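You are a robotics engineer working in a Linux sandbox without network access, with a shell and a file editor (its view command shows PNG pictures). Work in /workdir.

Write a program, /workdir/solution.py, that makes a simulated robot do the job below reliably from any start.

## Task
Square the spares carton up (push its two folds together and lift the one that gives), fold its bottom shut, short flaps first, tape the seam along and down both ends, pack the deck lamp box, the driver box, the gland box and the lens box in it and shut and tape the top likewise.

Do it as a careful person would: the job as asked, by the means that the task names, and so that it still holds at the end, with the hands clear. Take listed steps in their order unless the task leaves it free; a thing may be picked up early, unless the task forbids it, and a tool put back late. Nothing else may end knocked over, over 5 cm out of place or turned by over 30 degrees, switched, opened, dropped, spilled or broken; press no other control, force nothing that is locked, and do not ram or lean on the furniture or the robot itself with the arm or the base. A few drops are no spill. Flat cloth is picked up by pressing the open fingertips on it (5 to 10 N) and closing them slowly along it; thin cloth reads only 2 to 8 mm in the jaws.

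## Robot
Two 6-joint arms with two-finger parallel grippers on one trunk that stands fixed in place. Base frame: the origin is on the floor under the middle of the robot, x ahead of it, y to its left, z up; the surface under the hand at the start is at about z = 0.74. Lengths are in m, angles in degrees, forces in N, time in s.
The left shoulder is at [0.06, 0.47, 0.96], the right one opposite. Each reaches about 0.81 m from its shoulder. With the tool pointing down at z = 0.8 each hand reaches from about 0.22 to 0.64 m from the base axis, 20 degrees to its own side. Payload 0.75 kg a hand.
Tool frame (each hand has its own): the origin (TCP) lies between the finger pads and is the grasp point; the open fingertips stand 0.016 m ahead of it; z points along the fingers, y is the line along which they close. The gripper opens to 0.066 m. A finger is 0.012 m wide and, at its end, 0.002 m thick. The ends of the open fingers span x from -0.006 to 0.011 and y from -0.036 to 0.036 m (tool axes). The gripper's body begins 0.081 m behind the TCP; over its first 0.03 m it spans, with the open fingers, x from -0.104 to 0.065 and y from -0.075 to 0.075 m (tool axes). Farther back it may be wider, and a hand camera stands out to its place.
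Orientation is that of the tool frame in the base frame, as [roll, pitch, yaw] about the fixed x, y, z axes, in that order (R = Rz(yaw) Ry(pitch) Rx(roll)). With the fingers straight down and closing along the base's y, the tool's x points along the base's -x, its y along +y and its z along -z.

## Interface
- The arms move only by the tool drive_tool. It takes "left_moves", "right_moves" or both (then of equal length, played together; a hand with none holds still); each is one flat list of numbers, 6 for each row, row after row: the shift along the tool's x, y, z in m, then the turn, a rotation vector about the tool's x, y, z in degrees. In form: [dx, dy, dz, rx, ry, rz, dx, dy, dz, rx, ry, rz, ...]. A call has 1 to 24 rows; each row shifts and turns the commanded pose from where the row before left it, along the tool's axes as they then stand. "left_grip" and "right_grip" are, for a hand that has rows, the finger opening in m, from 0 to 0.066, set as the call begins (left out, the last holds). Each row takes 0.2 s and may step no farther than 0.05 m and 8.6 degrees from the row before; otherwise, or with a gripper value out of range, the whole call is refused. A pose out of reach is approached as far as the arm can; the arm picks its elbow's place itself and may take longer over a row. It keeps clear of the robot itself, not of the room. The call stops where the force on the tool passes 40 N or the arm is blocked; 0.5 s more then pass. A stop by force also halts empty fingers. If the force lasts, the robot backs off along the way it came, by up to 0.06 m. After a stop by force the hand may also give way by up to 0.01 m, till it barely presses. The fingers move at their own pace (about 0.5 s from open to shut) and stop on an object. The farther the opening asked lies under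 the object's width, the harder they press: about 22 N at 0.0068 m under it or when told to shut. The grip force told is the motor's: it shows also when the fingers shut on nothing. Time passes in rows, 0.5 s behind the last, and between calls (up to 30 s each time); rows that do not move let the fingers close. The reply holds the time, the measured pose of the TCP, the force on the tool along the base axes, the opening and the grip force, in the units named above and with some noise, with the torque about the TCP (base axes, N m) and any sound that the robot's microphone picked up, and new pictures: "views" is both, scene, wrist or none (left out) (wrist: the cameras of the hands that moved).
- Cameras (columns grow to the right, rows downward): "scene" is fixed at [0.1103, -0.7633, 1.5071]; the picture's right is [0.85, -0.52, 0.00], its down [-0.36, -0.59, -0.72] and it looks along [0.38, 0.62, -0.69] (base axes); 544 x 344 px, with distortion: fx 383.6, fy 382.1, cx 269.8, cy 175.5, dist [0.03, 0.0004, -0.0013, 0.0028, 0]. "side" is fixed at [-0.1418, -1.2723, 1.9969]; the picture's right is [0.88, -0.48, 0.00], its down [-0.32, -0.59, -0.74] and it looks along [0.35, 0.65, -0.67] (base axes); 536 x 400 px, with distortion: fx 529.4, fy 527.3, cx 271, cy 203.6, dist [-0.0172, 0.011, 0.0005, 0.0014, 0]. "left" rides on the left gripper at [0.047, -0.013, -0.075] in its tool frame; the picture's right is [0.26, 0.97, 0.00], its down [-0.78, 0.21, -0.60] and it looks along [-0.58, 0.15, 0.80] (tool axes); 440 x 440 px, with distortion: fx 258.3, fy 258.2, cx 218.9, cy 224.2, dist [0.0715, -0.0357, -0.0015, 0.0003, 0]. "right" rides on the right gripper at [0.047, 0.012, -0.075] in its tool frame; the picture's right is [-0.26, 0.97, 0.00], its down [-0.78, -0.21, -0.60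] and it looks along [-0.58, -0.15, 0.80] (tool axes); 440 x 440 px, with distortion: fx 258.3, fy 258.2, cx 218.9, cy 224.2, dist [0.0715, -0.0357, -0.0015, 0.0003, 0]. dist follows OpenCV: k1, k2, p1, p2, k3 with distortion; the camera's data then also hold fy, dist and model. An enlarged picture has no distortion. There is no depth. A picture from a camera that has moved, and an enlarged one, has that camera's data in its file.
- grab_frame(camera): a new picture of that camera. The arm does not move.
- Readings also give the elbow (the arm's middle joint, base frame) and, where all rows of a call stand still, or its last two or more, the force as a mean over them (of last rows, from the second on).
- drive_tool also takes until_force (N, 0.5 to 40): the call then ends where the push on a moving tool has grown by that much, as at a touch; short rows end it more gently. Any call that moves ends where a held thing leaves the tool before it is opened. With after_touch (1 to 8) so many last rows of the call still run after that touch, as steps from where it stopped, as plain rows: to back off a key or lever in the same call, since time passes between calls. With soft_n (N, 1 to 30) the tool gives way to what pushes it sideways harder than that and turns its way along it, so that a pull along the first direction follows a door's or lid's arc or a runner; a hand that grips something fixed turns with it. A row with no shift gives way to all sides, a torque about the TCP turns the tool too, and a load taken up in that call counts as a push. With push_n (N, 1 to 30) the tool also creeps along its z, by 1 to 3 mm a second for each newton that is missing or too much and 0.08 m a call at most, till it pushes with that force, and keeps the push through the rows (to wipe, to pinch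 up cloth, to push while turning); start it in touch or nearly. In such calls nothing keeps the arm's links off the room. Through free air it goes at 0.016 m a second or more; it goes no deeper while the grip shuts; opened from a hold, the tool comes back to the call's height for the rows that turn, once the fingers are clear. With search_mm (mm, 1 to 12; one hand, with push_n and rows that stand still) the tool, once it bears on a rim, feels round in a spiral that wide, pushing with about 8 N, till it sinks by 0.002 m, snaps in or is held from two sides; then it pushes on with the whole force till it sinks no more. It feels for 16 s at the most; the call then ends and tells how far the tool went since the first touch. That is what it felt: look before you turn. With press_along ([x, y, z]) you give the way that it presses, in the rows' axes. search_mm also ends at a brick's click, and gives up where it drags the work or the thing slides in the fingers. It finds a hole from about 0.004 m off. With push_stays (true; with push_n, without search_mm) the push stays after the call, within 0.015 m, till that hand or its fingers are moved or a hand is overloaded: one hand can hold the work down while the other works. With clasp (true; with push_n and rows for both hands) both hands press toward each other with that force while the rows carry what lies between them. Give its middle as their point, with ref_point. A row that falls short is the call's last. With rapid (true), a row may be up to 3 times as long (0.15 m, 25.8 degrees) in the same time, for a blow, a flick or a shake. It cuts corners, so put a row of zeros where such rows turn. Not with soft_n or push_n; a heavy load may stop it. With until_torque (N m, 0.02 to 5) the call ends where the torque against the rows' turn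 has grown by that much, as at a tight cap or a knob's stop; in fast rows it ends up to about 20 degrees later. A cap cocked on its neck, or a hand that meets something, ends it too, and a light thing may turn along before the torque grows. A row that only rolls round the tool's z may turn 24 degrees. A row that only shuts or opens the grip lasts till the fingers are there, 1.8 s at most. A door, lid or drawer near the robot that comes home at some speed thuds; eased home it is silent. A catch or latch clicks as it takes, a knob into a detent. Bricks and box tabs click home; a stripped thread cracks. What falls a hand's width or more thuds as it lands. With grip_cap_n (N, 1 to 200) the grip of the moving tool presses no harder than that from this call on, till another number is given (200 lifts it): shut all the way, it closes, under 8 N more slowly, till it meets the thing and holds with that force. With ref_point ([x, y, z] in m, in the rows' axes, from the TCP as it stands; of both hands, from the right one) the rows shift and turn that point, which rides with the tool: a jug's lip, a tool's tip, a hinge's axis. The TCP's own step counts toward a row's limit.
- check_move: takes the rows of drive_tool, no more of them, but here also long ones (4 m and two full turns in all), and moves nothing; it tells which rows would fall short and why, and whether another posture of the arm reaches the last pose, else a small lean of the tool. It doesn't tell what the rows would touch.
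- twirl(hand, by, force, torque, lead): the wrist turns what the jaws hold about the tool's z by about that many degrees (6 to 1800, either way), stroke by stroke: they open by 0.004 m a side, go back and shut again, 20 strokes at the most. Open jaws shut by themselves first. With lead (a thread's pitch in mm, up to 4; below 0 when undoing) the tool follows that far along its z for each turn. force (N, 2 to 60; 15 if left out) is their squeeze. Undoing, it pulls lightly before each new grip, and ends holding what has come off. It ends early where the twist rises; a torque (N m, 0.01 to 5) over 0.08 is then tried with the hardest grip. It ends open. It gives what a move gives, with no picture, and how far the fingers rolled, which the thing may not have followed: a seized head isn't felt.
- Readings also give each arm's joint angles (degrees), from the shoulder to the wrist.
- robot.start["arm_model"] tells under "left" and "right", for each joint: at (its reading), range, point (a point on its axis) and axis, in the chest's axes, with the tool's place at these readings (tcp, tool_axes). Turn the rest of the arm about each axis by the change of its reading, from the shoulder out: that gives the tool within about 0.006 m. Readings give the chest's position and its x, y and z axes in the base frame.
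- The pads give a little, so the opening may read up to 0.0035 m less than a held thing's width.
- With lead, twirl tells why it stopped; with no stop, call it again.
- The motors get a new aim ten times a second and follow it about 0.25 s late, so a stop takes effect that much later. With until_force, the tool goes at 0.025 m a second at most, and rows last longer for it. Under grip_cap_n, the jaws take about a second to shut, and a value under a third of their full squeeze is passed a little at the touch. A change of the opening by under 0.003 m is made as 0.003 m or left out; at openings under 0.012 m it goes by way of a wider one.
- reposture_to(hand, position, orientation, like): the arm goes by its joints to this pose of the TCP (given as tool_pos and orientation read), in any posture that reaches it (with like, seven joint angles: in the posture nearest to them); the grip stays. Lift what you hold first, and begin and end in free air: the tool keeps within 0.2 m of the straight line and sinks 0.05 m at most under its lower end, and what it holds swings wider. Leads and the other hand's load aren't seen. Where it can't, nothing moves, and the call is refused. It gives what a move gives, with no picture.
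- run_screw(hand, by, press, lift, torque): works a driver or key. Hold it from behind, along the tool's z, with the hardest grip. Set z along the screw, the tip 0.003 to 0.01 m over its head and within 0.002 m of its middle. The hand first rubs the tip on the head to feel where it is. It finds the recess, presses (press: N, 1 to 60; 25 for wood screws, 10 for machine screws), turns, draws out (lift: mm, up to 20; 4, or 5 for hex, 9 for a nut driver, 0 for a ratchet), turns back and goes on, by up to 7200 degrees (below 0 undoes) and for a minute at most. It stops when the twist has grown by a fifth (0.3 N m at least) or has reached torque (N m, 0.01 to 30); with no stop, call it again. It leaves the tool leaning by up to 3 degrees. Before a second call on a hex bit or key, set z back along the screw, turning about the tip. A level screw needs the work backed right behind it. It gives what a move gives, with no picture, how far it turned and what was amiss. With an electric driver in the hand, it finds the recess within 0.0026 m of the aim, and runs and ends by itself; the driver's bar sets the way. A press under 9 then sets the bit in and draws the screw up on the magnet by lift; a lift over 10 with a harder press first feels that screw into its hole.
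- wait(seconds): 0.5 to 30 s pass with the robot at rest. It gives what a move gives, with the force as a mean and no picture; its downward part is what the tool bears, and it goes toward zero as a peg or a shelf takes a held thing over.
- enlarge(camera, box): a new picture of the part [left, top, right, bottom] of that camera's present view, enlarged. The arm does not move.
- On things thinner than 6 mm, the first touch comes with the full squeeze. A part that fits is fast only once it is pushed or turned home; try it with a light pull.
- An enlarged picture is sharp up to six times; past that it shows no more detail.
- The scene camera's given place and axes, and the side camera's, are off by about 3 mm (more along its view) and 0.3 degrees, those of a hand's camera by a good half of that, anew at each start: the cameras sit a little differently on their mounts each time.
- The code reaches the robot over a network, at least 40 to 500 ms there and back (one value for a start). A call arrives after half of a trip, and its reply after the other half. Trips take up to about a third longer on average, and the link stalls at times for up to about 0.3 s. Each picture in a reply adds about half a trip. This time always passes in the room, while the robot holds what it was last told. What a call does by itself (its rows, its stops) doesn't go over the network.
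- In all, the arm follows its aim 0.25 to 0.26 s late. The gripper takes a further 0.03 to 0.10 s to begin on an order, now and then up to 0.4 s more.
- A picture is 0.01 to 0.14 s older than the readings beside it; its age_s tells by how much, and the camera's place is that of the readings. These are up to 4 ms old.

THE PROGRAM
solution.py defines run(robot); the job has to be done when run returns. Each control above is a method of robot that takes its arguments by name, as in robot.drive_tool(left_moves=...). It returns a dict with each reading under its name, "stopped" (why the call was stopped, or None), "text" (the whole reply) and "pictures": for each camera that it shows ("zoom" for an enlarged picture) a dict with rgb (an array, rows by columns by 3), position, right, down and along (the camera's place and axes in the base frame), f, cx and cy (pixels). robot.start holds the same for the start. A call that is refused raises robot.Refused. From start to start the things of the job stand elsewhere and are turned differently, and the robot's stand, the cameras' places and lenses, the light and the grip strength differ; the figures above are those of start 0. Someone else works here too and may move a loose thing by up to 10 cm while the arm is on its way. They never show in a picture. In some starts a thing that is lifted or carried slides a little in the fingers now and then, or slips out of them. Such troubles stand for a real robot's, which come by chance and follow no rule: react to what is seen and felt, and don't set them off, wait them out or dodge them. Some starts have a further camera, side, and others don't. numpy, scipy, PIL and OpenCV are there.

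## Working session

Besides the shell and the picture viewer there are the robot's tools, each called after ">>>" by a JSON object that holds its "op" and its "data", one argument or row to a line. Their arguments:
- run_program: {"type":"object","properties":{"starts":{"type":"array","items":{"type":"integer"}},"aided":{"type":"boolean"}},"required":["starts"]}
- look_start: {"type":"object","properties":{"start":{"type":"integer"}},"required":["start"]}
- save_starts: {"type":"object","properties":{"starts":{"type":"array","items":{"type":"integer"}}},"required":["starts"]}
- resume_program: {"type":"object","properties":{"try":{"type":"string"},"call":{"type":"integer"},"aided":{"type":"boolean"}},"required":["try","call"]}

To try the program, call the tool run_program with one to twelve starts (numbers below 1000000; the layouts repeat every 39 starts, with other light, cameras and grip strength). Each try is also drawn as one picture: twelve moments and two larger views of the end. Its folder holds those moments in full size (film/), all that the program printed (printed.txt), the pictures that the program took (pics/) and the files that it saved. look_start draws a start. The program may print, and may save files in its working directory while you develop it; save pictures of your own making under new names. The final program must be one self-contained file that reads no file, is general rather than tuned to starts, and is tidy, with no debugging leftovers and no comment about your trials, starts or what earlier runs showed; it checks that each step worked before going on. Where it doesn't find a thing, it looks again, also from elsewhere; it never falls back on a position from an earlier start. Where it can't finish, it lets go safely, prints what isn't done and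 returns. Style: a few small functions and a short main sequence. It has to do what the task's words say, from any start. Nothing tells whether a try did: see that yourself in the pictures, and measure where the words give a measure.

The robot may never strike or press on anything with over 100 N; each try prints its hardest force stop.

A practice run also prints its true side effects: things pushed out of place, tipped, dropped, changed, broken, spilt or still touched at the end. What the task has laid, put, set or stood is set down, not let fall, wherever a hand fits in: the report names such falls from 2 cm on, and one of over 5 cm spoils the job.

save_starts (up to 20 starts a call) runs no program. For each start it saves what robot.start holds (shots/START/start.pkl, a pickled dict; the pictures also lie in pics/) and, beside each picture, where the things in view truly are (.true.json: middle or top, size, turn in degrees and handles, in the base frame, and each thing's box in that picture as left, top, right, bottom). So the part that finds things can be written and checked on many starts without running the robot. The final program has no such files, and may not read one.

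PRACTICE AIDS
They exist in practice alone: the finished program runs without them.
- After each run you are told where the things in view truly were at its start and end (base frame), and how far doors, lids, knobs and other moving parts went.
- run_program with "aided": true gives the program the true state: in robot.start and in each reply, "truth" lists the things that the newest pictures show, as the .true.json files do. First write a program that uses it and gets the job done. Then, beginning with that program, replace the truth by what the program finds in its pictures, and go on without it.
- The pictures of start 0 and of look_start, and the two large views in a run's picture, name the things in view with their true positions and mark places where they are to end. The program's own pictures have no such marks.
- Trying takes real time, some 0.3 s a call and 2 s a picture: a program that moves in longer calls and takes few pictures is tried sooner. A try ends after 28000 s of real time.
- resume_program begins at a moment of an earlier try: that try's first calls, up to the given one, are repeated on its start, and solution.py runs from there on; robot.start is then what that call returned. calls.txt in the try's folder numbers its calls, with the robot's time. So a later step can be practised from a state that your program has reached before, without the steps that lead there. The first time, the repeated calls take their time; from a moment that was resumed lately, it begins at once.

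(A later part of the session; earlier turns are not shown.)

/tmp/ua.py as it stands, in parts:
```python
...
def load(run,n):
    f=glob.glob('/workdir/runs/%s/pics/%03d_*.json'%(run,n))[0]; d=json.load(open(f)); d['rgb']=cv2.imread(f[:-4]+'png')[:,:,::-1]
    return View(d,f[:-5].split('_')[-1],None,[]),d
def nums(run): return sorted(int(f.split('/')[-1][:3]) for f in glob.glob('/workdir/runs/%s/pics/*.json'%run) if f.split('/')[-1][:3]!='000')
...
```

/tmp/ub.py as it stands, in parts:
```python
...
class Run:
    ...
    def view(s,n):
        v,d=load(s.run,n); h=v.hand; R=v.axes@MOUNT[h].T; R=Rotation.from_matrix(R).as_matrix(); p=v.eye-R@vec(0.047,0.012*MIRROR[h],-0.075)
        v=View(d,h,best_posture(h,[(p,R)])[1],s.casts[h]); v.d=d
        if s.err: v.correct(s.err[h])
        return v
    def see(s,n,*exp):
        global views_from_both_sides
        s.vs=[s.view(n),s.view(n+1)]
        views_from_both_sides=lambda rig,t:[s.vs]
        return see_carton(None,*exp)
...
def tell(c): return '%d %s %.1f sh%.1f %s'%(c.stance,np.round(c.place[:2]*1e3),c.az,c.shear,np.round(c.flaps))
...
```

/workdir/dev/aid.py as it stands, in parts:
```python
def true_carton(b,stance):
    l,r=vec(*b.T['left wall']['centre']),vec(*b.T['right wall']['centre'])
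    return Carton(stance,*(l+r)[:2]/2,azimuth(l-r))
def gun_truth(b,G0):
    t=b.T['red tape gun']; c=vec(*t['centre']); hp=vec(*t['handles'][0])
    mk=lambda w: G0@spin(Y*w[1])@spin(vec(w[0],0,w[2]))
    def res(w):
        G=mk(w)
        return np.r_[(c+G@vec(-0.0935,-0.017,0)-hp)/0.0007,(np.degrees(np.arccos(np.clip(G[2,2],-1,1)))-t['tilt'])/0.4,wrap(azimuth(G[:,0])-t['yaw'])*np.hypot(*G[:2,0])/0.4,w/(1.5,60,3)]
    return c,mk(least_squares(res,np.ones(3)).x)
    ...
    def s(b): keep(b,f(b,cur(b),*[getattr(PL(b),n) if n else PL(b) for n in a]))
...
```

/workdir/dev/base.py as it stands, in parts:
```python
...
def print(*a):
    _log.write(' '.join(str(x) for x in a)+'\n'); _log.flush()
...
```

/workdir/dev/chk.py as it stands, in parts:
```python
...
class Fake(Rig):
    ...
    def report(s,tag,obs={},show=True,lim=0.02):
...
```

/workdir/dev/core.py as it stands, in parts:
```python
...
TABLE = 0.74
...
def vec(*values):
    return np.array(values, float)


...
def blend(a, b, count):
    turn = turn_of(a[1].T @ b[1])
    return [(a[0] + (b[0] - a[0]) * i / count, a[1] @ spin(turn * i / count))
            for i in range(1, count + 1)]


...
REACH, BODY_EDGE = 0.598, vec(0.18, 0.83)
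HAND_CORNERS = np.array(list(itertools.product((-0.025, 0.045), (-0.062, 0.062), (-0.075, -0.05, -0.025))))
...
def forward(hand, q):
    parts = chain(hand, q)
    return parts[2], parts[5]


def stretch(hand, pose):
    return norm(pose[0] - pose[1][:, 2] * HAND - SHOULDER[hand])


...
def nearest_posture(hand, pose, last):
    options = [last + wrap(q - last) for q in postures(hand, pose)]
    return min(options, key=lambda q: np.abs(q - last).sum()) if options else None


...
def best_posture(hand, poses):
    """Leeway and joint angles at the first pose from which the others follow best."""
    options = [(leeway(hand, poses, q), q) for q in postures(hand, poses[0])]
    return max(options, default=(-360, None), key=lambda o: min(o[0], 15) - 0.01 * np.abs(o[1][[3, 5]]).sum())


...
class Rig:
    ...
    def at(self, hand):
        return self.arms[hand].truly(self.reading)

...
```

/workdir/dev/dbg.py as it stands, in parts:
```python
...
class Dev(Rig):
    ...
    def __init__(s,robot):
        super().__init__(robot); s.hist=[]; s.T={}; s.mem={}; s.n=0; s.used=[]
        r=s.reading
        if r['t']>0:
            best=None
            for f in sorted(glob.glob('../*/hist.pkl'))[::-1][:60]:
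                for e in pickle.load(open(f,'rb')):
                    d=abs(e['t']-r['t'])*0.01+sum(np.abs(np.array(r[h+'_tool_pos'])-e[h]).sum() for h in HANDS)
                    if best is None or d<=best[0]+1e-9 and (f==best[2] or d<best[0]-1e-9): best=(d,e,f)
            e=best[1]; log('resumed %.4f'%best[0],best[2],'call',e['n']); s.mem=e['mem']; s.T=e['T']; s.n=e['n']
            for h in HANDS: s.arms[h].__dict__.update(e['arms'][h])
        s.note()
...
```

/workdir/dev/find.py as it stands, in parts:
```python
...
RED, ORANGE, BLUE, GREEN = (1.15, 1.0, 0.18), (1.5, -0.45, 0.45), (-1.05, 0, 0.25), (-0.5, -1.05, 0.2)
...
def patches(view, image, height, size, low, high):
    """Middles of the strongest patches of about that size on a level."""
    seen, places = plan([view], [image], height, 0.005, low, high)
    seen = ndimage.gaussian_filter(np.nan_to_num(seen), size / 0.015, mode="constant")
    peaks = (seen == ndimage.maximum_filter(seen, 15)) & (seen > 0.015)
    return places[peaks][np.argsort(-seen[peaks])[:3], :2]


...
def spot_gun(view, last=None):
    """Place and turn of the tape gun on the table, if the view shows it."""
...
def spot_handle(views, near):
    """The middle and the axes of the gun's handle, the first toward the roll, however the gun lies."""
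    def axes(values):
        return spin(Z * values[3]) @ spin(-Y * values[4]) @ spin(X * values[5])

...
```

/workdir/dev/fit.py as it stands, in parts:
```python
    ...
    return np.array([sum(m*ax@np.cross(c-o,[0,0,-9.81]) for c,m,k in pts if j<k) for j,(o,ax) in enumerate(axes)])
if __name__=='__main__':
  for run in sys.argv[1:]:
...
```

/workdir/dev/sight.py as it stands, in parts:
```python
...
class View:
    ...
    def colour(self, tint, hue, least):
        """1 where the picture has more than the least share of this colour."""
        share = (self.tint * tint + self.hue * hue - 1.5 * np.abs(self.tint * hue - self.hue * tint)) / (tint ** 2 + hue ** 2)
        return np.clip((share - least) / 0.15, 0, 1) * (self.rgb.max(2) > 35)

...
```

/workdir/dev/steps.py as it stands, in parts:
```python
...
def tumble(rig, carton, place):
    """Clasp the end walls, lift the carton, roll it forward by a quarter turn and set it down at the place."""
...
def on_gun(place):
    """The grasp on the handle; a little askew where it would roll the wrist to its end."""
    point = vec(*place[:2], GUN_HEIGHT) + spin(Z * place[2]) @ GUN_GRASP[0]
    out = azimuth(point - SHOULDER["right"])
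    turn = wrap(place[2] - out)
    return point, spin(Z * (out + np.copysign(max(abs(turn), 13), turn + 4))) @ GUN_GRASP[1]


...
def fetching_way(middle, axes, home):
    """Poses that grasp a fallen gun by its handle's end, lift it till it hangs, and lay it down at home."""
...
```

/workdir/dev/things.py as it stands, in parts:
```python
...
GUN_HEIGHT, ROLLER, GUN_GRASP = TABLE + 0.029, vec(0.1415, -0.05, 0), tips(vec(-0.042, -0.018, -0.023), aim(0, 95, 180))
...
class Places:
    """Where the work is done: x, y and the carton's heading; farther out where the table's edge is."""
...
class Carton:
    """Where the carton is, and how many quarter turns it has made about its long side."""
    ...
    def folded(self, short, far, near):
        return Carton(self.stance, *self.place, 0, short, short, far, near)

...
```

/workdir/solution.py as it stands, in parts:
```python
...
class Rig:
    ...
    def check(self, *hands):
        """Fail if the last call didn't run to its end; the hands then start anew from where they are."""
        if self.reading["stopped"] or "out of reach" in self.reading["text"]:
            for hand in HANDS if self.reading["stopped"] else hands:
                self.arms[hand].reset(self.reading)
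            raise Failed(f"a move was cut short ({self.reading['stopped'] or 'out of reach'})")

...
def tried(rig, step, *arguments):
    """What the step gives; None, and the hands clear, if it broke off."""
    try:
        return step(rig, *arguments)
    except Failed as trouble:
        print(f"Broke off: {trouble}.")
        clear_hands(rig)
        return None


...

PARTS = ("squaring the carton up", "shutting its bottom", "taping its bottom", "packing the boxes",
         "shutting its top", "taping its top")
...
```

View /workdir/pics/t.png

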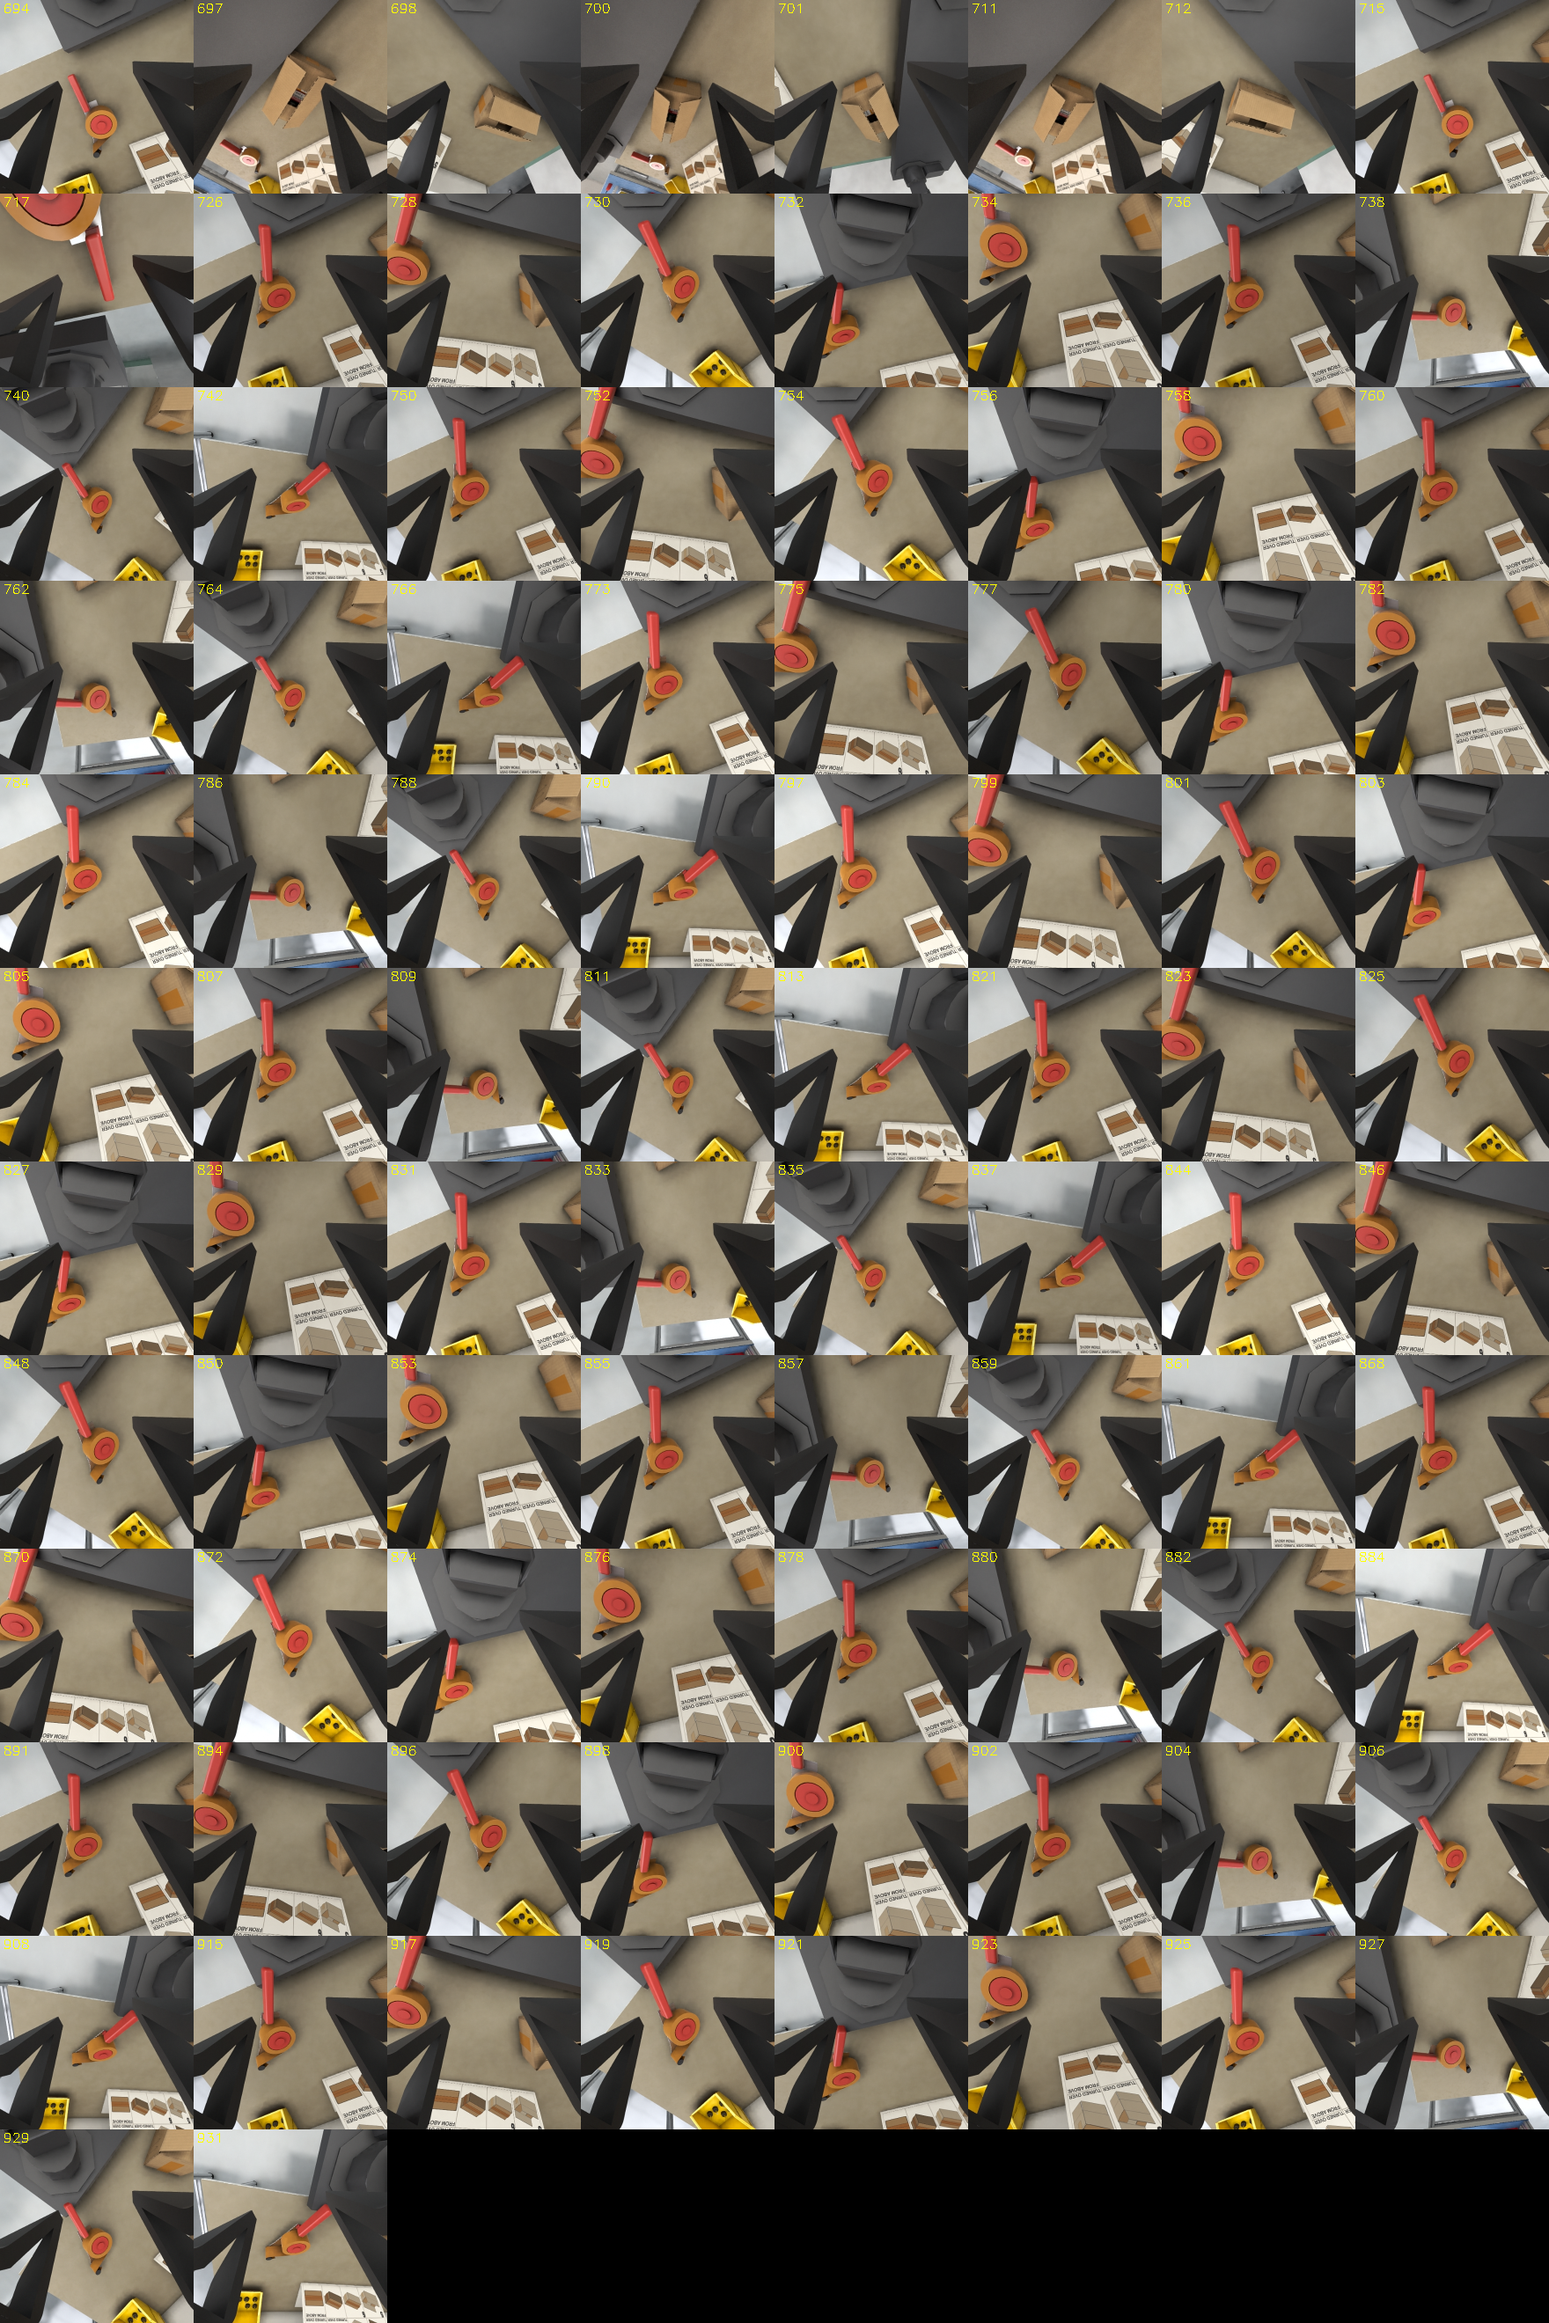

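```bash
cd /workdir; cat > /tmp/z3.py <<'E'
exec(open('/tmp/ub.py').read())
r=Run('096_start1084')
p=spot_gun(r.view(715)); print('gun before',p); home=on_gun(p)
v=r.view(736)
for near in patches(v, v.colour(*RED), 0.04, 0.06, (0.15, -0.95), (0.8, 0)):
    h=spot_handle([r.view(n) for n in (738,740,742)],near); print(near,h)
    if h: break
way=fetching_way(*h,home)
for w in way: print(w[0],w[1][:,2],w[1][:,0],best_posture('right',[w])[1].round())
corners=np.concatenate([point + HAND_CORNERS @ axes.T for point, axes in way[1:2]]); print(corners)
pickle.dump((h,home),open('/tmp/g1084.pkl','wb'))
E
python3 /tmp/z3.py; cat dev/chk.py | head -80
```

```text
cal [ 0.298 -0.169 12.335] 11 [-0.551  0.048  0.127  1.951  1.344 -2.252  0.003  0.002  0.005  0.001 -0.003 -0.001] [ 1.173  0.712 -0.835 -3.691 -0.059 -0.566 -0.003 -0.001 -0.003  0.001  0.001 -0.   ]
gun before [ 0.389 -0.613 -1.454]
[ 0.34  -0.625] (array([ 0.21 , -0.596,  0.831]), array([[ 0.846,  0.4  ,  0.353],
       [-0.423,  0.906, -0.014],
       [-0.325, -0.137,  0.936]]))
[ 0.184 -0.584  0.961] [ 0. -0. -1.] [-0.894  0.447 -0.   ] [-42. -34. 140.   0.  75. -16.]
[ 0.184 -0.584  0.841] [ 0. -0. -1.] [-0.894  0.447 -0.   ] [-42. -17. 155.   0.  42. -16.]
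[ 0.184 -0.584  0.941] [ 0. -0. -1.] [-0.894  0.447 -0.   ] [-42. -33. 143.   0.  70. -16.]
[ 0.184 -0.584  1.07 ] [ 0. -0. -1.] [-0.894  0.447 -0.   ] [-42. -36. 120.   0.  96. -16.]
[ 0.459 -0.632  1.067] [ 0.766 -0.019 -0.643] [ 0.643 -0.016  0.766] [-33. -11. 115.  40.  38. 125.]
[ 0.459 -0.632  1.007] [ 0.766 -0.019 -0.643] [ 0.643 -0.016  0.766] [-33.  -7. 123.  53.  30. 109.]
[ 0.407 -0.631  0.989] [ 0.766 -0.019 -0.643] [ 0.643 -0.016  0.766] [-39. -13. 133.  61.  32.  97.]
[ 0.361 -0.63   0.96 ] [ 0.766 -0.019 -0.643] [ 0.643 -0.016  0.766] [-47. -16. 142.  69.  35.  82.]
[ 0.328 -0.629  0.929] [ 0.766 -0.019 -0.643] [ 0.643 -0.016  0.766] [-53. -15. 149.  77.  38.  67.]
[ 0.294 -0.628  0.875] [ 0.573 -0.015 -0.819] [ 0.819 -0.021  0.574] [-52. -11. 150.  60.  31.  79.]
[ 0.277 -0.628  0.823] [ 0.259 -0.007 -0.966] [ 0.966 -0.025  0.259] [-43.  -1. 146.  23.  26. 118.]
[ 0.271 -0.628  0.767] [-0.  0. -1.] [ 1.    -0.025 -0.   ] [-37.  14. 140.  -0.  26. 145.]
[[ 0.179 -0.65   0.916]
 [ 0.179 -0.65   0.891]
 [ 0.179 -0.65   0.866]
 [ 0.234 -0.54   0.916]
 [ 0.234 -0.54   0.891]
 [ 0.234 -0.54   0.866]
 [ 0.116 -0.619  0.916]
 [ 0.116 -0.619  0.891]
 [ 0.116 -0.619  0.866]
 [ 0.172 -0.508  0.916]
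 [ 0.172 -0.508  0.891]
 [ 0.172 -0.508  0.866]]
import sys
for f in ('core','sight','survey','things','find','steps','job','body'): exec(open('/workdir/dev/%s.py'%f).read())
sys.path.insert(0,'/workdir/dev'); from lay import things
from scipy.spatial import cKDTree
np.set_printoptions(precision=3,suppress=True,linewidth=170)
class R0:
    class Refused(Exception): pass
_HP={}
def hp(w):
    w=round(w,3)
    if w not in _HP: _HP[w]=hand_points(w,0.012)
    return _HP[w]
def ring(c,r,h):
    return np.array([[c[0]+r*cos(a),c[1]+r*sin(a),z] for a in range(0,360,20) for z in (-h,0,h)])
GUNP=np.vstack([ring((0.034,0.0095),0.053,0.027),ring((0.1415,-0.05),0.011,0.027),box_points((-0.1535,-0.024,-0.029,-0.007,-0.017,0.017),0.015),box_points((0.08,0.14,-0.05,-0.02,-0.027,0.027),0.015)])
def capsule(a,b,r):
    d=unit(b-a); e=unit(np.cross(d,vec(0.3,0.2,0.9))); f=np.cross(d,e)
    return np.array([a+(b-a)*s+r*(e*cos(k)+f*sin(k)) for s in np.linspace(0,1,14) for k in range(0,360,45)])
def boxdist(P,c,R,half):
    d=np.abs((P-c)@R)-half
    return (np.linalg.norm(np.maximum(d,0),axis=1)+np.minimum(d.max(1),0)).min()
class Fake(Rig):
    def __init__(s):
        s.robot=R0; s.arms={}; s.w={h:OPEN for h in HANDS}; s.S=[]; s.gun=None; s.t=0; s.obs={}; s.k=0; s.notes=[]
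        for h in HANDS:
            a=Arm.__new__(Arm); a.hand=h; a.load=NO_LOAD; a.casts=[]; a.taken_from=None; a.errors=np.zeros(12); a.way=np.zeros(6); a.sure=True
            a.q=best_posture(h,[HOME[h]])[1]; a.sent=a.command(HOME[h],a.q); s.arms[h]=a
        s.heard='rip'; s.reading={'stopped':None,'text':'','right_gripper_force':27}
    def at(s,h): return s.goal(h)
    def force(s,h): return np.zeros(3)
    def width(s,h): return s.w[h]
    def rec(s,q=None):
        qq={h:s.arms[h].q.copy() for h in HANDS}; qq.update(q or {})
        s.S.append((qq,dict(s.w),s.gun if s.arms['right'].load[0] else None,s.k))
    def rows_to(s,c): s.rec(); return super().rows_to(c)
    def move(s,**k):
        s.k+=1; s.w.update(k.get('grips') or {}); return super().move(**k)
    def strain(s,h): return vec(max(0.752+0.016-s.goal(h)[0][2],0)/0.004,0)
    def call(s,name,**k):
        if name=='drive_tool': s.t+=0.8+0.2*max(len(v) for n,v in k.items() if 'moves' in n)/6
        if name=='wait': s.t+=k['seconds']
        if name=='reposture_to':
            h=k['hand']; q=np.delete(k['like'],2); q0=s.arms[h].q; s.k+=1; s.t+=3; s.notes.append('jump %s k%d %s'%(h[0],s.k,(q-q0).round()))
            for x in np.linspace(q0,q,int(np.abs(q-q0).max()/6)+2): s.rec({h:x})
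        return s.reading
    def report(s,tag,obs={},show=True,lim=0.02):
        res={}
        def put(n,v,k):
            if n not in res or v<res[n][0]: res[n]=(v,k)
        for q,w,gun,k in s.S:
            PP={}
            for h in HANDS:
                e,wr,p,_,_,R=chain(h,q[h]); H=hp(w[h]); body=H[:,2]<-0.03
                parts={h[0].upper()+'tip':H[~body]@R.T+p,h[0].upper()+'hand':H[body]@R.T+p,h[0].upper()+'arm':np.vstack([capsule(e,wr,0.04),capsule((e+SHOULDER[h])/2,e,0.04)])}
                if h=='right' and gun is not None: parts['gun']=((GUNP-gun[0])@gun[1])@R.T+p
                PP[h]=parts
                put(h[0]+' joint',min((q[h]-JOINT_LOW).min(),(JOINT_HIGH-q[h]).min())/1000,k); put(h[0]+' reach',REACH-norm(wr-SHOULDER[h]),k)
                for n,pts in parts.items():
                    put(n+'-table',pts[:,2].min()-TABLE,k)
                    put(n+'-platform',boxdist(pts,vec(-0.12,0,0.79),np.eye(3),vec(0.3,0.65,0.04)),k)
                    for on,bs in obs.items():
                        for b in bs: put(n+'-'+on,boxdist(pts,*b),k)
            for ln,lp in PP['left'].items():
                tr=cKDTree(lp)
                for rn,rp in PP['right'].items(): put(ln+'/'+rn,tr.query(rp)[0].min(),k)
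        o=['%s %.0f@%d'%(n,v*1e3,k) for n,(v,k) in res.items() if v<lim]
        if show: print('%-10s t%.0f'%(tag,s.t),'; '.join(o),*s.notes)
        s.S=[]; s.k=0; s.t=0; s.notes=[]; return res
def leaflet(x=0.465,y=-0.242,yaw=-7.3):
    R=spin(Z*yaw)@spin(Y*30); return [(vec(x,y,TABLE)+R@vec(0.02,0,0.15),R,vec(0.02,0.21,0.15))]
def static(b,h,poses,gun=None):
    m,q=best_posture(h,poses)
    if m==-360: return False
    b.gun=gun; b.arms['right'].load=(0.43,np.zeros(3)) if gun else NO_LOAD
    for p in poses: q=nearest_posture(h,p,q); b.rec({h:q})
    return m
def solid(c,h,half_w=0.077,w0=0): return [(c.at(0,w0,h/2),np.column_stack([c.along,-c.across,Z]),vec(0.113,half_w,h/2))]
def shell(c,lo,hi,ends=True):
    R=np.column_stack([c.along,-c.across,Z]); m=(lo+hi)/2; hh=(hi-lo)/2
    return [(c.at(0,s*0.086,m),R,vec(0.113,0.012,hh)) for s in (1,-1)]+[(c.at(s*0.122,0,m),R,vec(0.012,0.076,hh)) for s in (1,-1) if ends]
```

```bash
cd /workdir; for d in runs/096_*; do echo "== ${d#runs/} $(sed 's/Done: //; s/Broke off: /!/; s/a move was cut short//; s/; the commanded pose is now the measured one//; s/squaring the carton up/SQ/; s/shutting its/sh/; s/taping its/tp/; s/packing the boxes/PK/' $d/printed.txt | tr '\n' ' ')"; done; diff <(sed -n '/^class Roller/,/^PACKING_EL/p' runs/095_start12/solution.py) <(sed -n '/^class Roller/,/^PACKING_EL/p' dev/final_096.py); awk '$1>=590 && $1<=640 {printf "%s:%.1f%s ", $1,$2-p,(substr($4,1,5)=="drive"?"":substr($4,1,2)); } {p=$2}' runs/096_start1084/calls.txt;  python3 /tmp/ua.py 096_start1084 "[n for n in N if 625<n<700]" 6 0.6
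```

```text
== 096_start1054 !the fingers missed the deck lamp box. SQ. sh bottom. tp bottom. PK. sh top. tp top. 
== 096_start1060 SQ. sh bottom. tp bottom. PK. sh top. tp top. 
== 096_start1066 ! (stopped in row 3 (left hand): the held thing left the tool). SQ. sh bottom. ! (stopped in row 6 (right hand): the held thing left the tool). tp bottom. PK. sh top. tp top. 
== 096_start1071 SQ. sh bottom. tp bottom. PK. sh top. tp top. 
== 096_start1079 SQ. sh bottom. tp bottom. ! (out of reach). PK. sh top. ! (stopped in row 5 (right hand): the held thing left the tool). tp top. 
== 096_start1080 SQ. sh bottom. ! (stopped in row 11 (right hand): the held thing left the tool). tp bottom. ! (stopped in row 5 (left hand): the held thing left the tool). PK. sh top. ! (stopped (right hand): the held thing left the tool). ! (stopped in row 9 (right hand): the held thing left the tool). tp top. 
== 096_start1081 SQ. sh bottom. tp bottom. !the fingers missed the gland box. PK. sh top. tp top. 
== 096_start1083 ! (stopped in row 4 (left hand): the held thing left the tool). SQ. sh bottom. tp bottom. PK. sh top. tp top. 
== 096_start1084 SQ. sh bottom. ! (stopped in row 5 (right hand): the held thing left the tool). tp bottom. ! (out of reach). PK. sh top. !the tape didn't take. ! (stopped in row 6 (right hand): the held thing left the tool). ! (out of reach). ! (out of reach). ! (out of reach). ! (out of reach). ! (out of reach). ! (out of reach). ! (out of reach). ! (out of reach). ! (out of reach). Gave up: the tape gun couldn't be picked up. Not done: tp top. 
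== 096_start1085 !the fingers missed the gland box. SQ. sh bottom. tp bottom. ! (stopped in row 5 (left hand): the held thing left the tool). PK. sh top. tp top. 
== 096_start1086 !the fingers missed the driver box. SQ. sh bottom. tp bottom. PK. sh top. tp top. 
== 096_start1088 !the fingers missed the driver box. SQ. sh bottom. tp bottom. PK. sh top. !the tape didn't take. Gave up: the seam couldn't be taped. Not done: tp top. 
115c115
< def carrying(azimuth, pitch=10):
---
> def carrying(az, pitch=10):
117c117
<     return vec(azimuth, -25, 125, 0, -10 - pitch, 0)
---
>     return vec(az, -25, 125, 0, -10 - pitch, 0)
170c170,171
<     rig.move(left=[up(rig.goal("left"), 0.07), *path[:2]], grips={"left": 0})
---
>     rig.shift(left=0.07 * Z)
>     rig.move(left=path[:2], grips={"left": 0})
590:3.4re 591:1.8re 592:3.1re 593:2.0 594:1.7 595:1.5 596:3.0 597:3.0 598:3.4re 599:2.2 600:0.5gr 601:7.3 602:0.5gr 603:6.7 604:0.5gr 605:4.2 606:0.4gr 607:7.2 608:0.5gr 609:6.4 610:0.5gr 611:6.6 612:0.5gr 613:2.8 614:1.1 615:3.8 616:3.2 617:2.2 618:4.8re 619:2.0 620:4.2 621:1.2 622:2.0 623:1.9 624:5.9 625:0.5gr 626:2.5re 627:3.0 628:0.5gr 629:0.7gr 630:3.4 631:0.5gr 632:0.7gr 633:3.5re 634:2.5re 635:2.6 636:2.1 637:5.9 638:1.8 639:4.4re 640:3.0 [628, 634, 636, 668, 670, 672, 674, 676, 678, 681, 694, 697, 698]
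```

View /workdir/pics/t.png

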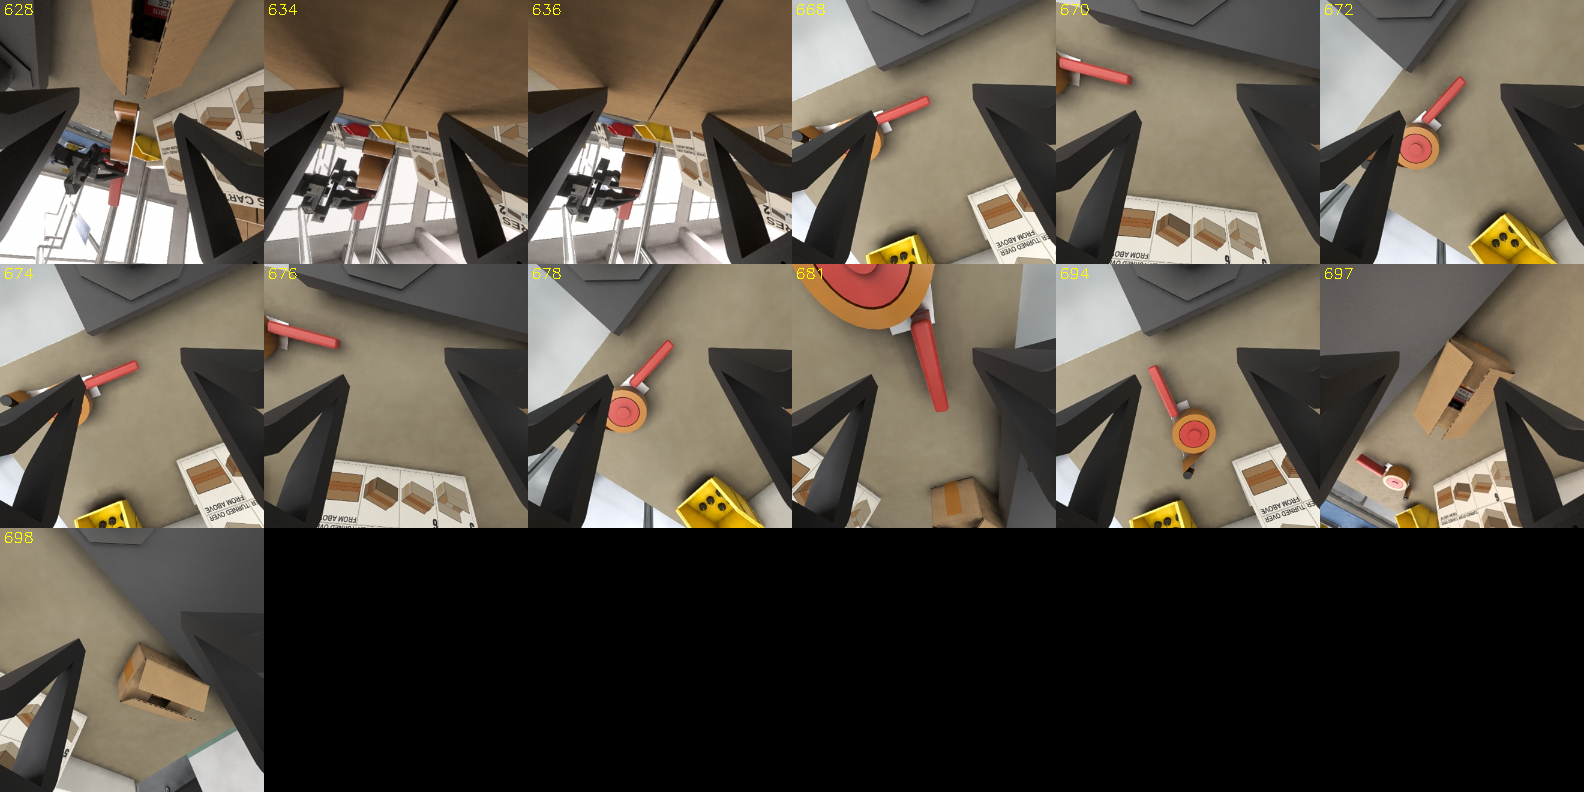

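```bash
cd /workdir; cat > /tmp/z4.py <<'E'
import sys,glob,pickle,re
for f in ('core','sight','survey','things','find','steps','job'): exec(open('/workdir/dev/%s.py'%f).read())
src=open('/workdir/dev/aid.py').read(); exec(src[:src.index('Q=[0]')])
np.set_printoptions(precision=1,suppress=True,linewidth=170)
class B: pass
def geom(e,stance):
    b=B(); b.T=e['T']; A=e['arms']['right']; R=forward('right',e['q']['right']+A['errors'][:6])[1]
    cc,G=gun_truth(b,R@GUN_GRASP[1].T); t=true_carton(b,stance); M=np.array([t.along,t.across,Z])
    rol=M@(cc+G@ROLLER-t.at(0,0,t.rim+0.002)); g=M@G
    lean=np.degrees(np.arctan2(-g[0,0],-g[2,0])); yaw=np.degrees(np.arcsin(g[0,2])); tilt=np.degrees(np.arcsin(g[2,2]))
    roll=cc+G@vec(0.034,0.0095,0); low=roll[2]-0.053*np.sqrt(1-g[2,2]**2)-0.027*abs(g[2,2])-TABLE
    return rol*1e3,lean,yaw,tilt,low*1e3,M@vec(*e['F']['right'][:3]),t
if __name__=='__main__':
  for d in sorted(glob.glob('runs/09[345]_*')):
    try: H=pickle.load(open(d+'/hist.pkl','rb'))
    except: continue
    prev=None; out=[]
    for i,e in enumerate(H):
        if e['used']!=['right'] or not e['arms']['right']['load'][0] or 'red tape gun' not in e['T'] or 'left wall' not in e['T']: continue
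        st=1 if e['T']['left wall']['centre'][2]>0.83 else 3
        if e['T']['red tape gun']['tilt']<60: continue
        g=geom(e,st)
        if g[0][0]<-0.1e3 and g[0][2]<-15 and g[1]<-40: prev=(e['n'],st,g)
        elif prev: out.append(prev); prev=None
    for n,st,g in out:
        if st==3: print(d[5:],n,'roller',g[0].round(),'lean %.0f yaw %.0f tilt %.0f low %.0f'%g[1:5],'F',g[5].round(),'az %.0f'%g[6].az,'sh',H[-1]['T']['left wall'].get('now'))
E
python3 /tmp/z4.py
```

```text
094_start1014 622 roller [-126.    3.  -44.] lean -61 yaw 0 tilt 6 low 6 F [-6.  3. -9.] az 124 sh 87.8
094_start1028 614 roller [-127.    4.  -46.] lean -61 yaw 2 tilt 6 low 4 F [-8.  3. -9.] az 120 sh 87.5
094_start1029 598 roller [-127.   -0.  -50.] lean -60 yaw 2 tilt 6 low 2 F [ -7.   4. -10.] az 125 sh 87.5
094_start1036 586 roller [-128.    9.  -48.] lean -59 yaw 4 tilt 5 low 5 F [ -7.   4. -10.] az 125 sh 87.7
094_start1038 633 roller [-127.    4.  -43.] lean -61 yaw 1 tilt 6 low 8 F [-8.  3. -8.] az 122 sh 87.6
094_start1050 580 roller [-130.  -18.  -91.] lean -41 yaw -8 tilt 1 low 2 F [-1.  1. -4.] az 116 sh 88.3
094_start1050 709 roller [-127.    4.  -48.] lean -61 yaw 1 tilt 6 low 2 F [-7.  2. -1.] az 116 sh 88.3
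094_start1052 646 roller [-126.    5.  -48.] lean -61 yaw 1 tilt 6 low 1 F [-7.  1.  0.] az 113 sh 87.6
094_start1052 735 roller [-126.    6.  -49.] lean -61 yaw 1 tilt 6 low 1 F [-6.  2. -2.] az 113 sh 87.6
095_start10 534 roller [-126.    3.  -46.] lean -62 yaw 0 tilt 6 low 2 F [-7.  3. -8.] az 117 sh 87.5
095_start1048 525 roller [-127.    3.  -45.] lean -61 yaw 0 tilt 6 low 5 F [ -7.   1. -10.] az 116 sh 87.5
095_start1048 596 roller [-127.    8.  -45.] lean -61 yaw 1 tilt 5 low 5 F [-5.  3. -1.] az 112 sh 87.5
095_start12 584 roller [-127.    5.  -48.] lean -60 yaw -1 tilt 6 low 3 F [-7.  2. -7.] az 115 sh 87.6
095_start12 666 roller [-126.    2.  -44.] lean -61 yaw -1 tilt 5 low 6 F [-7.  2. -4.] az 113 sh 87.6
095_start16 662 roller [-126.    6.  -51.] lean -60 yaw 2 tilt 5 low 2 F [-7.  2. -2.] az 116 sh 88.2
095_start19 593 roller [-126.    7.  -45.] lean -61 yaw 1 tilt 6 low 6 F [-7.  2. -8.] az 117 sh 88.3
095_start2 731 roller [-126.    2.  -48.] lean -60 yaw 1 tilt 6 low 4 F [-8.  3. -9.] az 115 sh 88.3
095_start21 556 roller [-126.    6.  -47.] lean -62 yaw 2 tilt 5 low 1 F [-6.  3. -0.] az 117 sh 87.6
095_start23 522 roller [-127.    5.  -50.] lean -60 yaw 2 tilt 6 low 2 F [-8.  2. -3.] az 114 sh 87.5
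095_start25 501 roller [-127.    2.  -44.] lean -62 yaw 1 tilt 6 low 4 F [-7.  4. -9.] az 120 sh 87.5
095_start5 729 roller [-514.  -91.  -70.] lean -132 yaw -1 tilt -86 low -1 F [ 8. -3. 12.] az 120 sh 88.2
095_start5 807 roller [-127.    7.  -46.] lean -60 yaw 1 tilt 6 low 5 F [-8.  3. -9.] az 120 sh 88.2
095_start8 587 roller [-127.    8.  -49.] lean -61 yaw 2 tilt 6 low 1 F [-7.  3. -3.] az 117 sh 88.3
```

```bash
cd /workdir; cat > /tmp/z5.py <<'E'
exec(open('/tmp/ub.py').read())
r=Run('096_start1084'); print([n for n in r.N if 500<n<720])
P=[n for n in r.N if n+1 in r.N and 540<n<715]
for n in P:
    try: c=r.see(n,Carton(3,0.315,-0.146,113).folded(88,48,48)); print(n,tell(c))
    except Failed as e: print(n,e)
E
python3 /tmp/z5.py; awk '$1>=556 && $1<=600 {printf "%s:%.1f%s ", $1,$2-p,(substr($4,1,5)=="drive"?"":substr($4,1,2)); } {p=$2}' runs/096_start1084/calls.txt; ls runs/096_start1084/film; grep -n "^5[5-9][05] " runs/096_start1084/calls.txt
```

```text
[512, 513, 516, 519, 533, 534, 537, 545, 546, 559, 560, 581, 582, 610, 611, 613, 615, 628, 634, 636, 668, 670, 672, 674, 676, 678, 681, 694, 697, 698, 700, 701, 711, 712, 715, 717]
545 the carton wasn't found
559 the carton wasn't found
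581 the carton wasn't found
610 3 [ 316. -149.] 114.3 sh3.1 [88. 88. 52. 55.]
697 3 [278. -65.] 107.1 sh1.2 [88. 88. 54. 55.]
700 3 [278. -66.] 106.8 sh1.2 [88. 88. 54. 53.]
711 3 [ 315. -147.] 110.9 sh3.2 [88. 88. 54. 56.]
556:3.3 557:2.2 558:3.7re 559:3.0re 560:2.4wa 561:2.2re 562:2.5 563:0.5gr 564:2.1 565:1.1 566:1.2 567:3.5 568:1.4 569:0.5gr 570:1.4 571:0.6gr 572:3.6 573:1.5 574:1.2 575:1.2 576:1.2 577:1.2 578:1.1 579:1.1 580:1.2 581:1.2 582:1.1 583:5.8 584:4.5 585:1.6 586:3.2 587:3.0 588:5.8 589:1.6 590:3.4re 591:1.8re 592:3.1re 593:2.0 594:1.7 595:1.5 596:3.0 597:3.0 598:3.4re 599:2.2 600:0.5gr 00_0s.png
01_51s.png
02_104s.png
03_191s.png
04_307s.png
05_478s.png
06_705s.png
07_878s.png
08_1083s.png
09_1415s.png
10_1743s.png
11_2061s.png
550:550 1261.5 s grab_frame
555:555 1276.3 s drive_tool
560:560 1290.9 s wait
565:565 1299.3 s drive_tool
570:570 1307.3 s drive_tool
575:575 1315.4 s drive_tool
580:580 1321.2 s drive_tool
585:585 1335.4 s drive_tool
590:590 1352.4 s reposture_to
595:595 1362.5 s drive_tool
```

```bash
cd /workdir; cat > /tmp/z6.py <<'E'
exec(open('/tmp/ub.py').read())
for run,a,b in (('096_start1084',390,470),('096_start1079',315,395)):
    r=Run(run); P=[n for n in r.N if n+1 in r.N and a<n<b]; print(run,[n for n in r.N if a<n<b])
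    for n in P:
        try: c=r.see(n,Carton(1,0.315,-0.146,113).folded(88,90,90),Carton(2,0.355,-0.06,95),Carton(3,0.335,-0.04,95)); print(n,tell(c))
        except Failed as e: print(n,e)
E
python3 /tmp/z6.py; for s in 1084 1079; do awk '$4=="grab_frame"{g++} g>=50 && g<=66 {printf "%s:%.1f%s ", $1,$2-p,(substr($4,1,5)=="drive"?"":substr($4,1,2)); } {p=$2}' runs/096_start$s/calls.txt; echo; echo; done; python3 - <<'E'
exec(open('/tmp/ua.py').read().split('if __name')[0])
for r in ('096_start1084','096_start1079'): print([(i+1,n) for i,n in enumerate(nums(r))][48:68])
E
```

```text
096_start1084 [394, 395, 397, 398, 411, 412, 427, 428, 436, 437, 440, 443, 453, 454, 457, 460]
394 1 [ 319. -146.] 113.8 sh-1.9 [88. 88. 90. 90.]
397 1 [ 318. -147.] 113.9 sh-2.5 [88. 88. 90. 90.]
411 2 [358. -63.] 93.4 sh2.7 [ 0.  0.  0. -0.]
427 3 [337. -40.] 91.6 sh2.9 [7. 3. 0. 3.]
436 3 [331.  29.] 97.9 sh2.6 [4. 4. 0. 4.]
453 1 [334.  31.] 98.0 sh4.0 [88. 88. 90. 90.]
cal [ 0.279 -0.209  4.749] 12 [-1.663 -0.132  0.062  3.949  0.317  1.706  0.    -0.004  0.002  0.003  0.001 -0.001] [-1.422  0.154 -0.238  1.461 -0.723  1.369 -0.     0.004 -0.002 -0.002 -0.     0.001]
096_start1079 [316, 319, 320, 322, 323, 335, 336, 349, 350, 363, 364, 373, 374, 377, 380, 392, 393]
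319 1 [ 321. -141.] 117.9 sh-1.4 [88. 88. 90. 90.]
322 1 [ 319. -141.] 117.6 sh-2.7 [88. 88. 90. 90.]
335 1 [ 321. -141.] 117.3 sh-3.8 [88. 88. 90. 90.]
349 2 [361. -65.] 92.4 sh2.1 [-0.  0. -0. -0.]
363 3 [341. -38.] 91.8 sh3.2 [ 8.  4.  1. -0.]
373 1 [337.  35.] 98.9 sh2.4 [88. 88. 90. 90.]
392 3 [336.  35.] 98.7 sh2.3 [ 5.  4. -2. -4.]
289:0.5gr 290:8.7 291:0.5gr 292:7.4 293:0.5gr 294:7.7 295:0.4gr 296:8.8 297:0.4gr 298:7.7 299:0.5gr 300:8.4 301:0.5gr 302:7.8 303:0.4gr 304:3.3 305:0.5gr 306:2.5 307:0.4gr 308:3.0re 309:0.6gr 310:4.5 311:2.4 312:1.1 313:3.9 314:2.5 315:5.8 316:5.7 317:1.4 318:5.8 319:1.7 320:2.2 321:2.0 322:0.4gr 323:6.4 324:0.4gr 325:2.9 326:4.0 327:3.2 328:2.4 329:1.3re 330:2.0 331:4.3 332:1.2 333:1.8 334:2.0 335:5.8 336:0.5gr 337:2.8re 338:3.0 339:2.0 340:0.5gr 341:0.7gr 342:3.4 343:0.5gr 

277:0.2gr 278:4.2re 279:5.6re 280:1.6 281:0.9 282:1.2 283:2.6 284:2.6 285:3.4re 286:4.8re 287:1.6 288:0.1gr 289:0.2gr 290:5.0re 291:4.6re 292:1.6 293:1.2 294:5.5 295:1.0 296:2.0 297:1.5 298:4.0re 299:4.5re 300:1.6 301:0.1gr 302:0.2gr 303:5.9re 304:4.2re 305:1.7 306:1.2 307:5.5 308:1.0 309:2.1 310:1.4 311:4.1re 312:4.5re 313:1.6 314:0.1gr 315:0.1gr 316:4.1 317:1.5 318:1.6 319:2.2 320:1.7 321:1.2 322:2.6 323:0.1gr 324:0.2gr 325:2.9 326:2.0 327:0.1gr 328:1.4 329:3.1 330:0.1gr 331:2.0 332:1.4 333:2.1 334:5.2 335:1.8 336:2.1 337:1.4 338:2.2 339:3.7 340:1.2 341:0.1gr 342:0.2gr 343:2.5 344:2.1 345:0.1gr 346:1.3 347:2.2 348:0.1gr 349:2.0 350:0.8 351:1.9 352:1.8 353:3.4 354:1.8 355:2.1 356:1.2 357:2.4 358:3.0 359:1.4 360:0.1gr 361:0.2gr 362:2.5 363:2.1 

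[(49, 337), (50, 339), (51, 341), (52, 343), (53, 346), (54, 348), (55, 350), (56, 352), (57, 354), (58, 357), (59, 359), (60, 361), (61, 375), (62, 377), (63, 390), (64, 394), (65, 395), (66, 397), (67, 398), (68, 411)]
[(49, 322), (50, 323), (51, 335), (52, 336), (53, 349), (54, 350), (55, 363), (56, 364), (57, 373), (58, 374), (59, 377), (60, 380), (61, 392), (62, 393), (63, 396), (64, 399), (65, 412), (66, 413), (67, 416), (68, 419)]
```

```bash
cd /workdir; cat > /tmp/z7.py <<'E'
exec(open('/workdir/dev/chk.py').read())
def fr(hand,paths):
    for p in paths:
        m,q=best_posture(hand,p); qs=[q]
        if q is not None:
            for a,b in zip(p,p[1:]):
                for x in blend(a,b,4):
                    n=nearest_posture(hand,x,qs[-1])
                    if n is not None: qs.append(n)
            qs=np.array(qs)
        print(hand,'%.1f'%m,'reach %.0f'%(1e3*(REACH-max(stretch(hand,x) for x in p))),q is not None and (qs[0].round(),qs[8].round(),qs.min(0).round(),qs.max(0).round()))
        if hand=='left': break
    return _fr(hand,paths)
_fr=first_reached; first_reached=fr
for c,edge in ((Carton(1,0.319,-0.141,117.6),0.2),(Carton(1,0.318,-0.147,113.9),0.18)):
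    b=Fake(); tumble(b,c,Places(edge).on_side); b.report('t')
E
python3 /tmp/z7.py; awk '$1>=342 && $1<=372 {printf "%s:%.1f%s ", $1,$2-p,(substr($4,1,5)=="drive"?"":substr($4,1,2)); } {p=$2}' runs/096_start1084/calls.txt
```

```text
left 23.5 reach 233 (array([ 74.,   0., 139.,  19., -39., -13.]), array([ 72.,  32., 123.,  11., -53.,  -5.]), array([ 24.,   0., 117., -71., -68., -13.]), array([ 74.,  42., 139.,  19., -39.,  31.]))
right 11.6 reach 202 (array([  -8.,   17.,  111., -110.,  -93.,   -9.]), array([   3.,   39.,  112., -106.,  -91.,  -28.]), array([  -8.,   17.,  109., -116.,  -93.,  -28.]), array([ 15.,  45., 116., -91., -80.,  83.]))
right 12.0 reach 191 (array([  -8.,   17.,  109., -114.,  -93.,    3.]), array([   3.,   38.,  111., -108.,  -91.,  -16.]), array([  -8.,   17.,  107., -116.,  -93.,  -17.]), array([ 15.,  46., 114., -92., -82.,  92.]))
right 8.8 reach 181 (array([  -7.,   18.,  106., -117.,  -94.,   15.]), array([   3.,   38.,  110., -110.,  -91.,   -5.]), array([  -7.,   18.,  104., -117.,  -96.,   -6.]), array([ 15.,  48., 113., -93., -84., 100.]))
t          t20 Lhand-platform 5@3; r joint 12@3 jump l k1 [  40.   11.   25.   18. -105.   -7.] jump r k2 [ -31.   35.   -9. -110. -160.  -11.]
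left 24.5 reach 241 (array([ 69.,   0., 139.,   5., -37.,  -3.]), array([ 68.,  32., 123.,   3., -53.,  -1.]), array([ 25.,   0., 119., -70., -69.,  -3.]), array([ 69.,  42., 139.,   5., -37.,  30.]))
right 13.4 reach 211 (array([ -11.,   14.,  117., -110.,  -91.,  -10.]), array([   1.,   37.,  117., -105.,  -89.,  -31.]), array([ -11.,   14.,  112., -116.,  -92.,  -31.]), array([ 16.,  44., 120., -90., -80.,  82.]))
right 13.2 reach 201 (array([ -10.,   14.,  114., -113.,  -91.,    1.]), array([   1.,   36.,  116., -106.,  -89.,  -19.]), array([ -10.,   14.,  109., -116.,  -92.,  -20.]), array([ 15.,  46., 119., -92., -81.,  91.]))
right 9.3 reach 191 (array([  -9.,   14.,  111., -117.,  -92.,   13.]), array([   2.,   36.,  115., -108.,  -89.,   -8.]), array([  -9.,   14.,  107., -117.,  -96.,   -8.]), array([ 15.,  47., 117., -92., -83.,  99.]))
t          t20 Lhand-platform 17@3; r joint 13@3 jump l k1 [  35.   11.   25.    4. -104.    2.] jump r k2 [ -34.   32.   -4. -109. -158.  -13.]
342:3.4 343:0.5gr 344:0.7gr 345:4.8re 346:5.2re 347:2.0 348:1.6 349:5.8 350:1.4 351:2.3 352:2.1 353:4.5re 354:5.0re 355:2.0 356:0.5gr 357:0.8gr 358:6.2re 359:4.5re 360:2.2 361:1.6 362:5.9 363:1.5 364:2.3 365:1.8 366:4.5re 367:3.4re 368:3.0re 369:2.0 370:0.4gr 371:0.7gr 372:4.4 
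```

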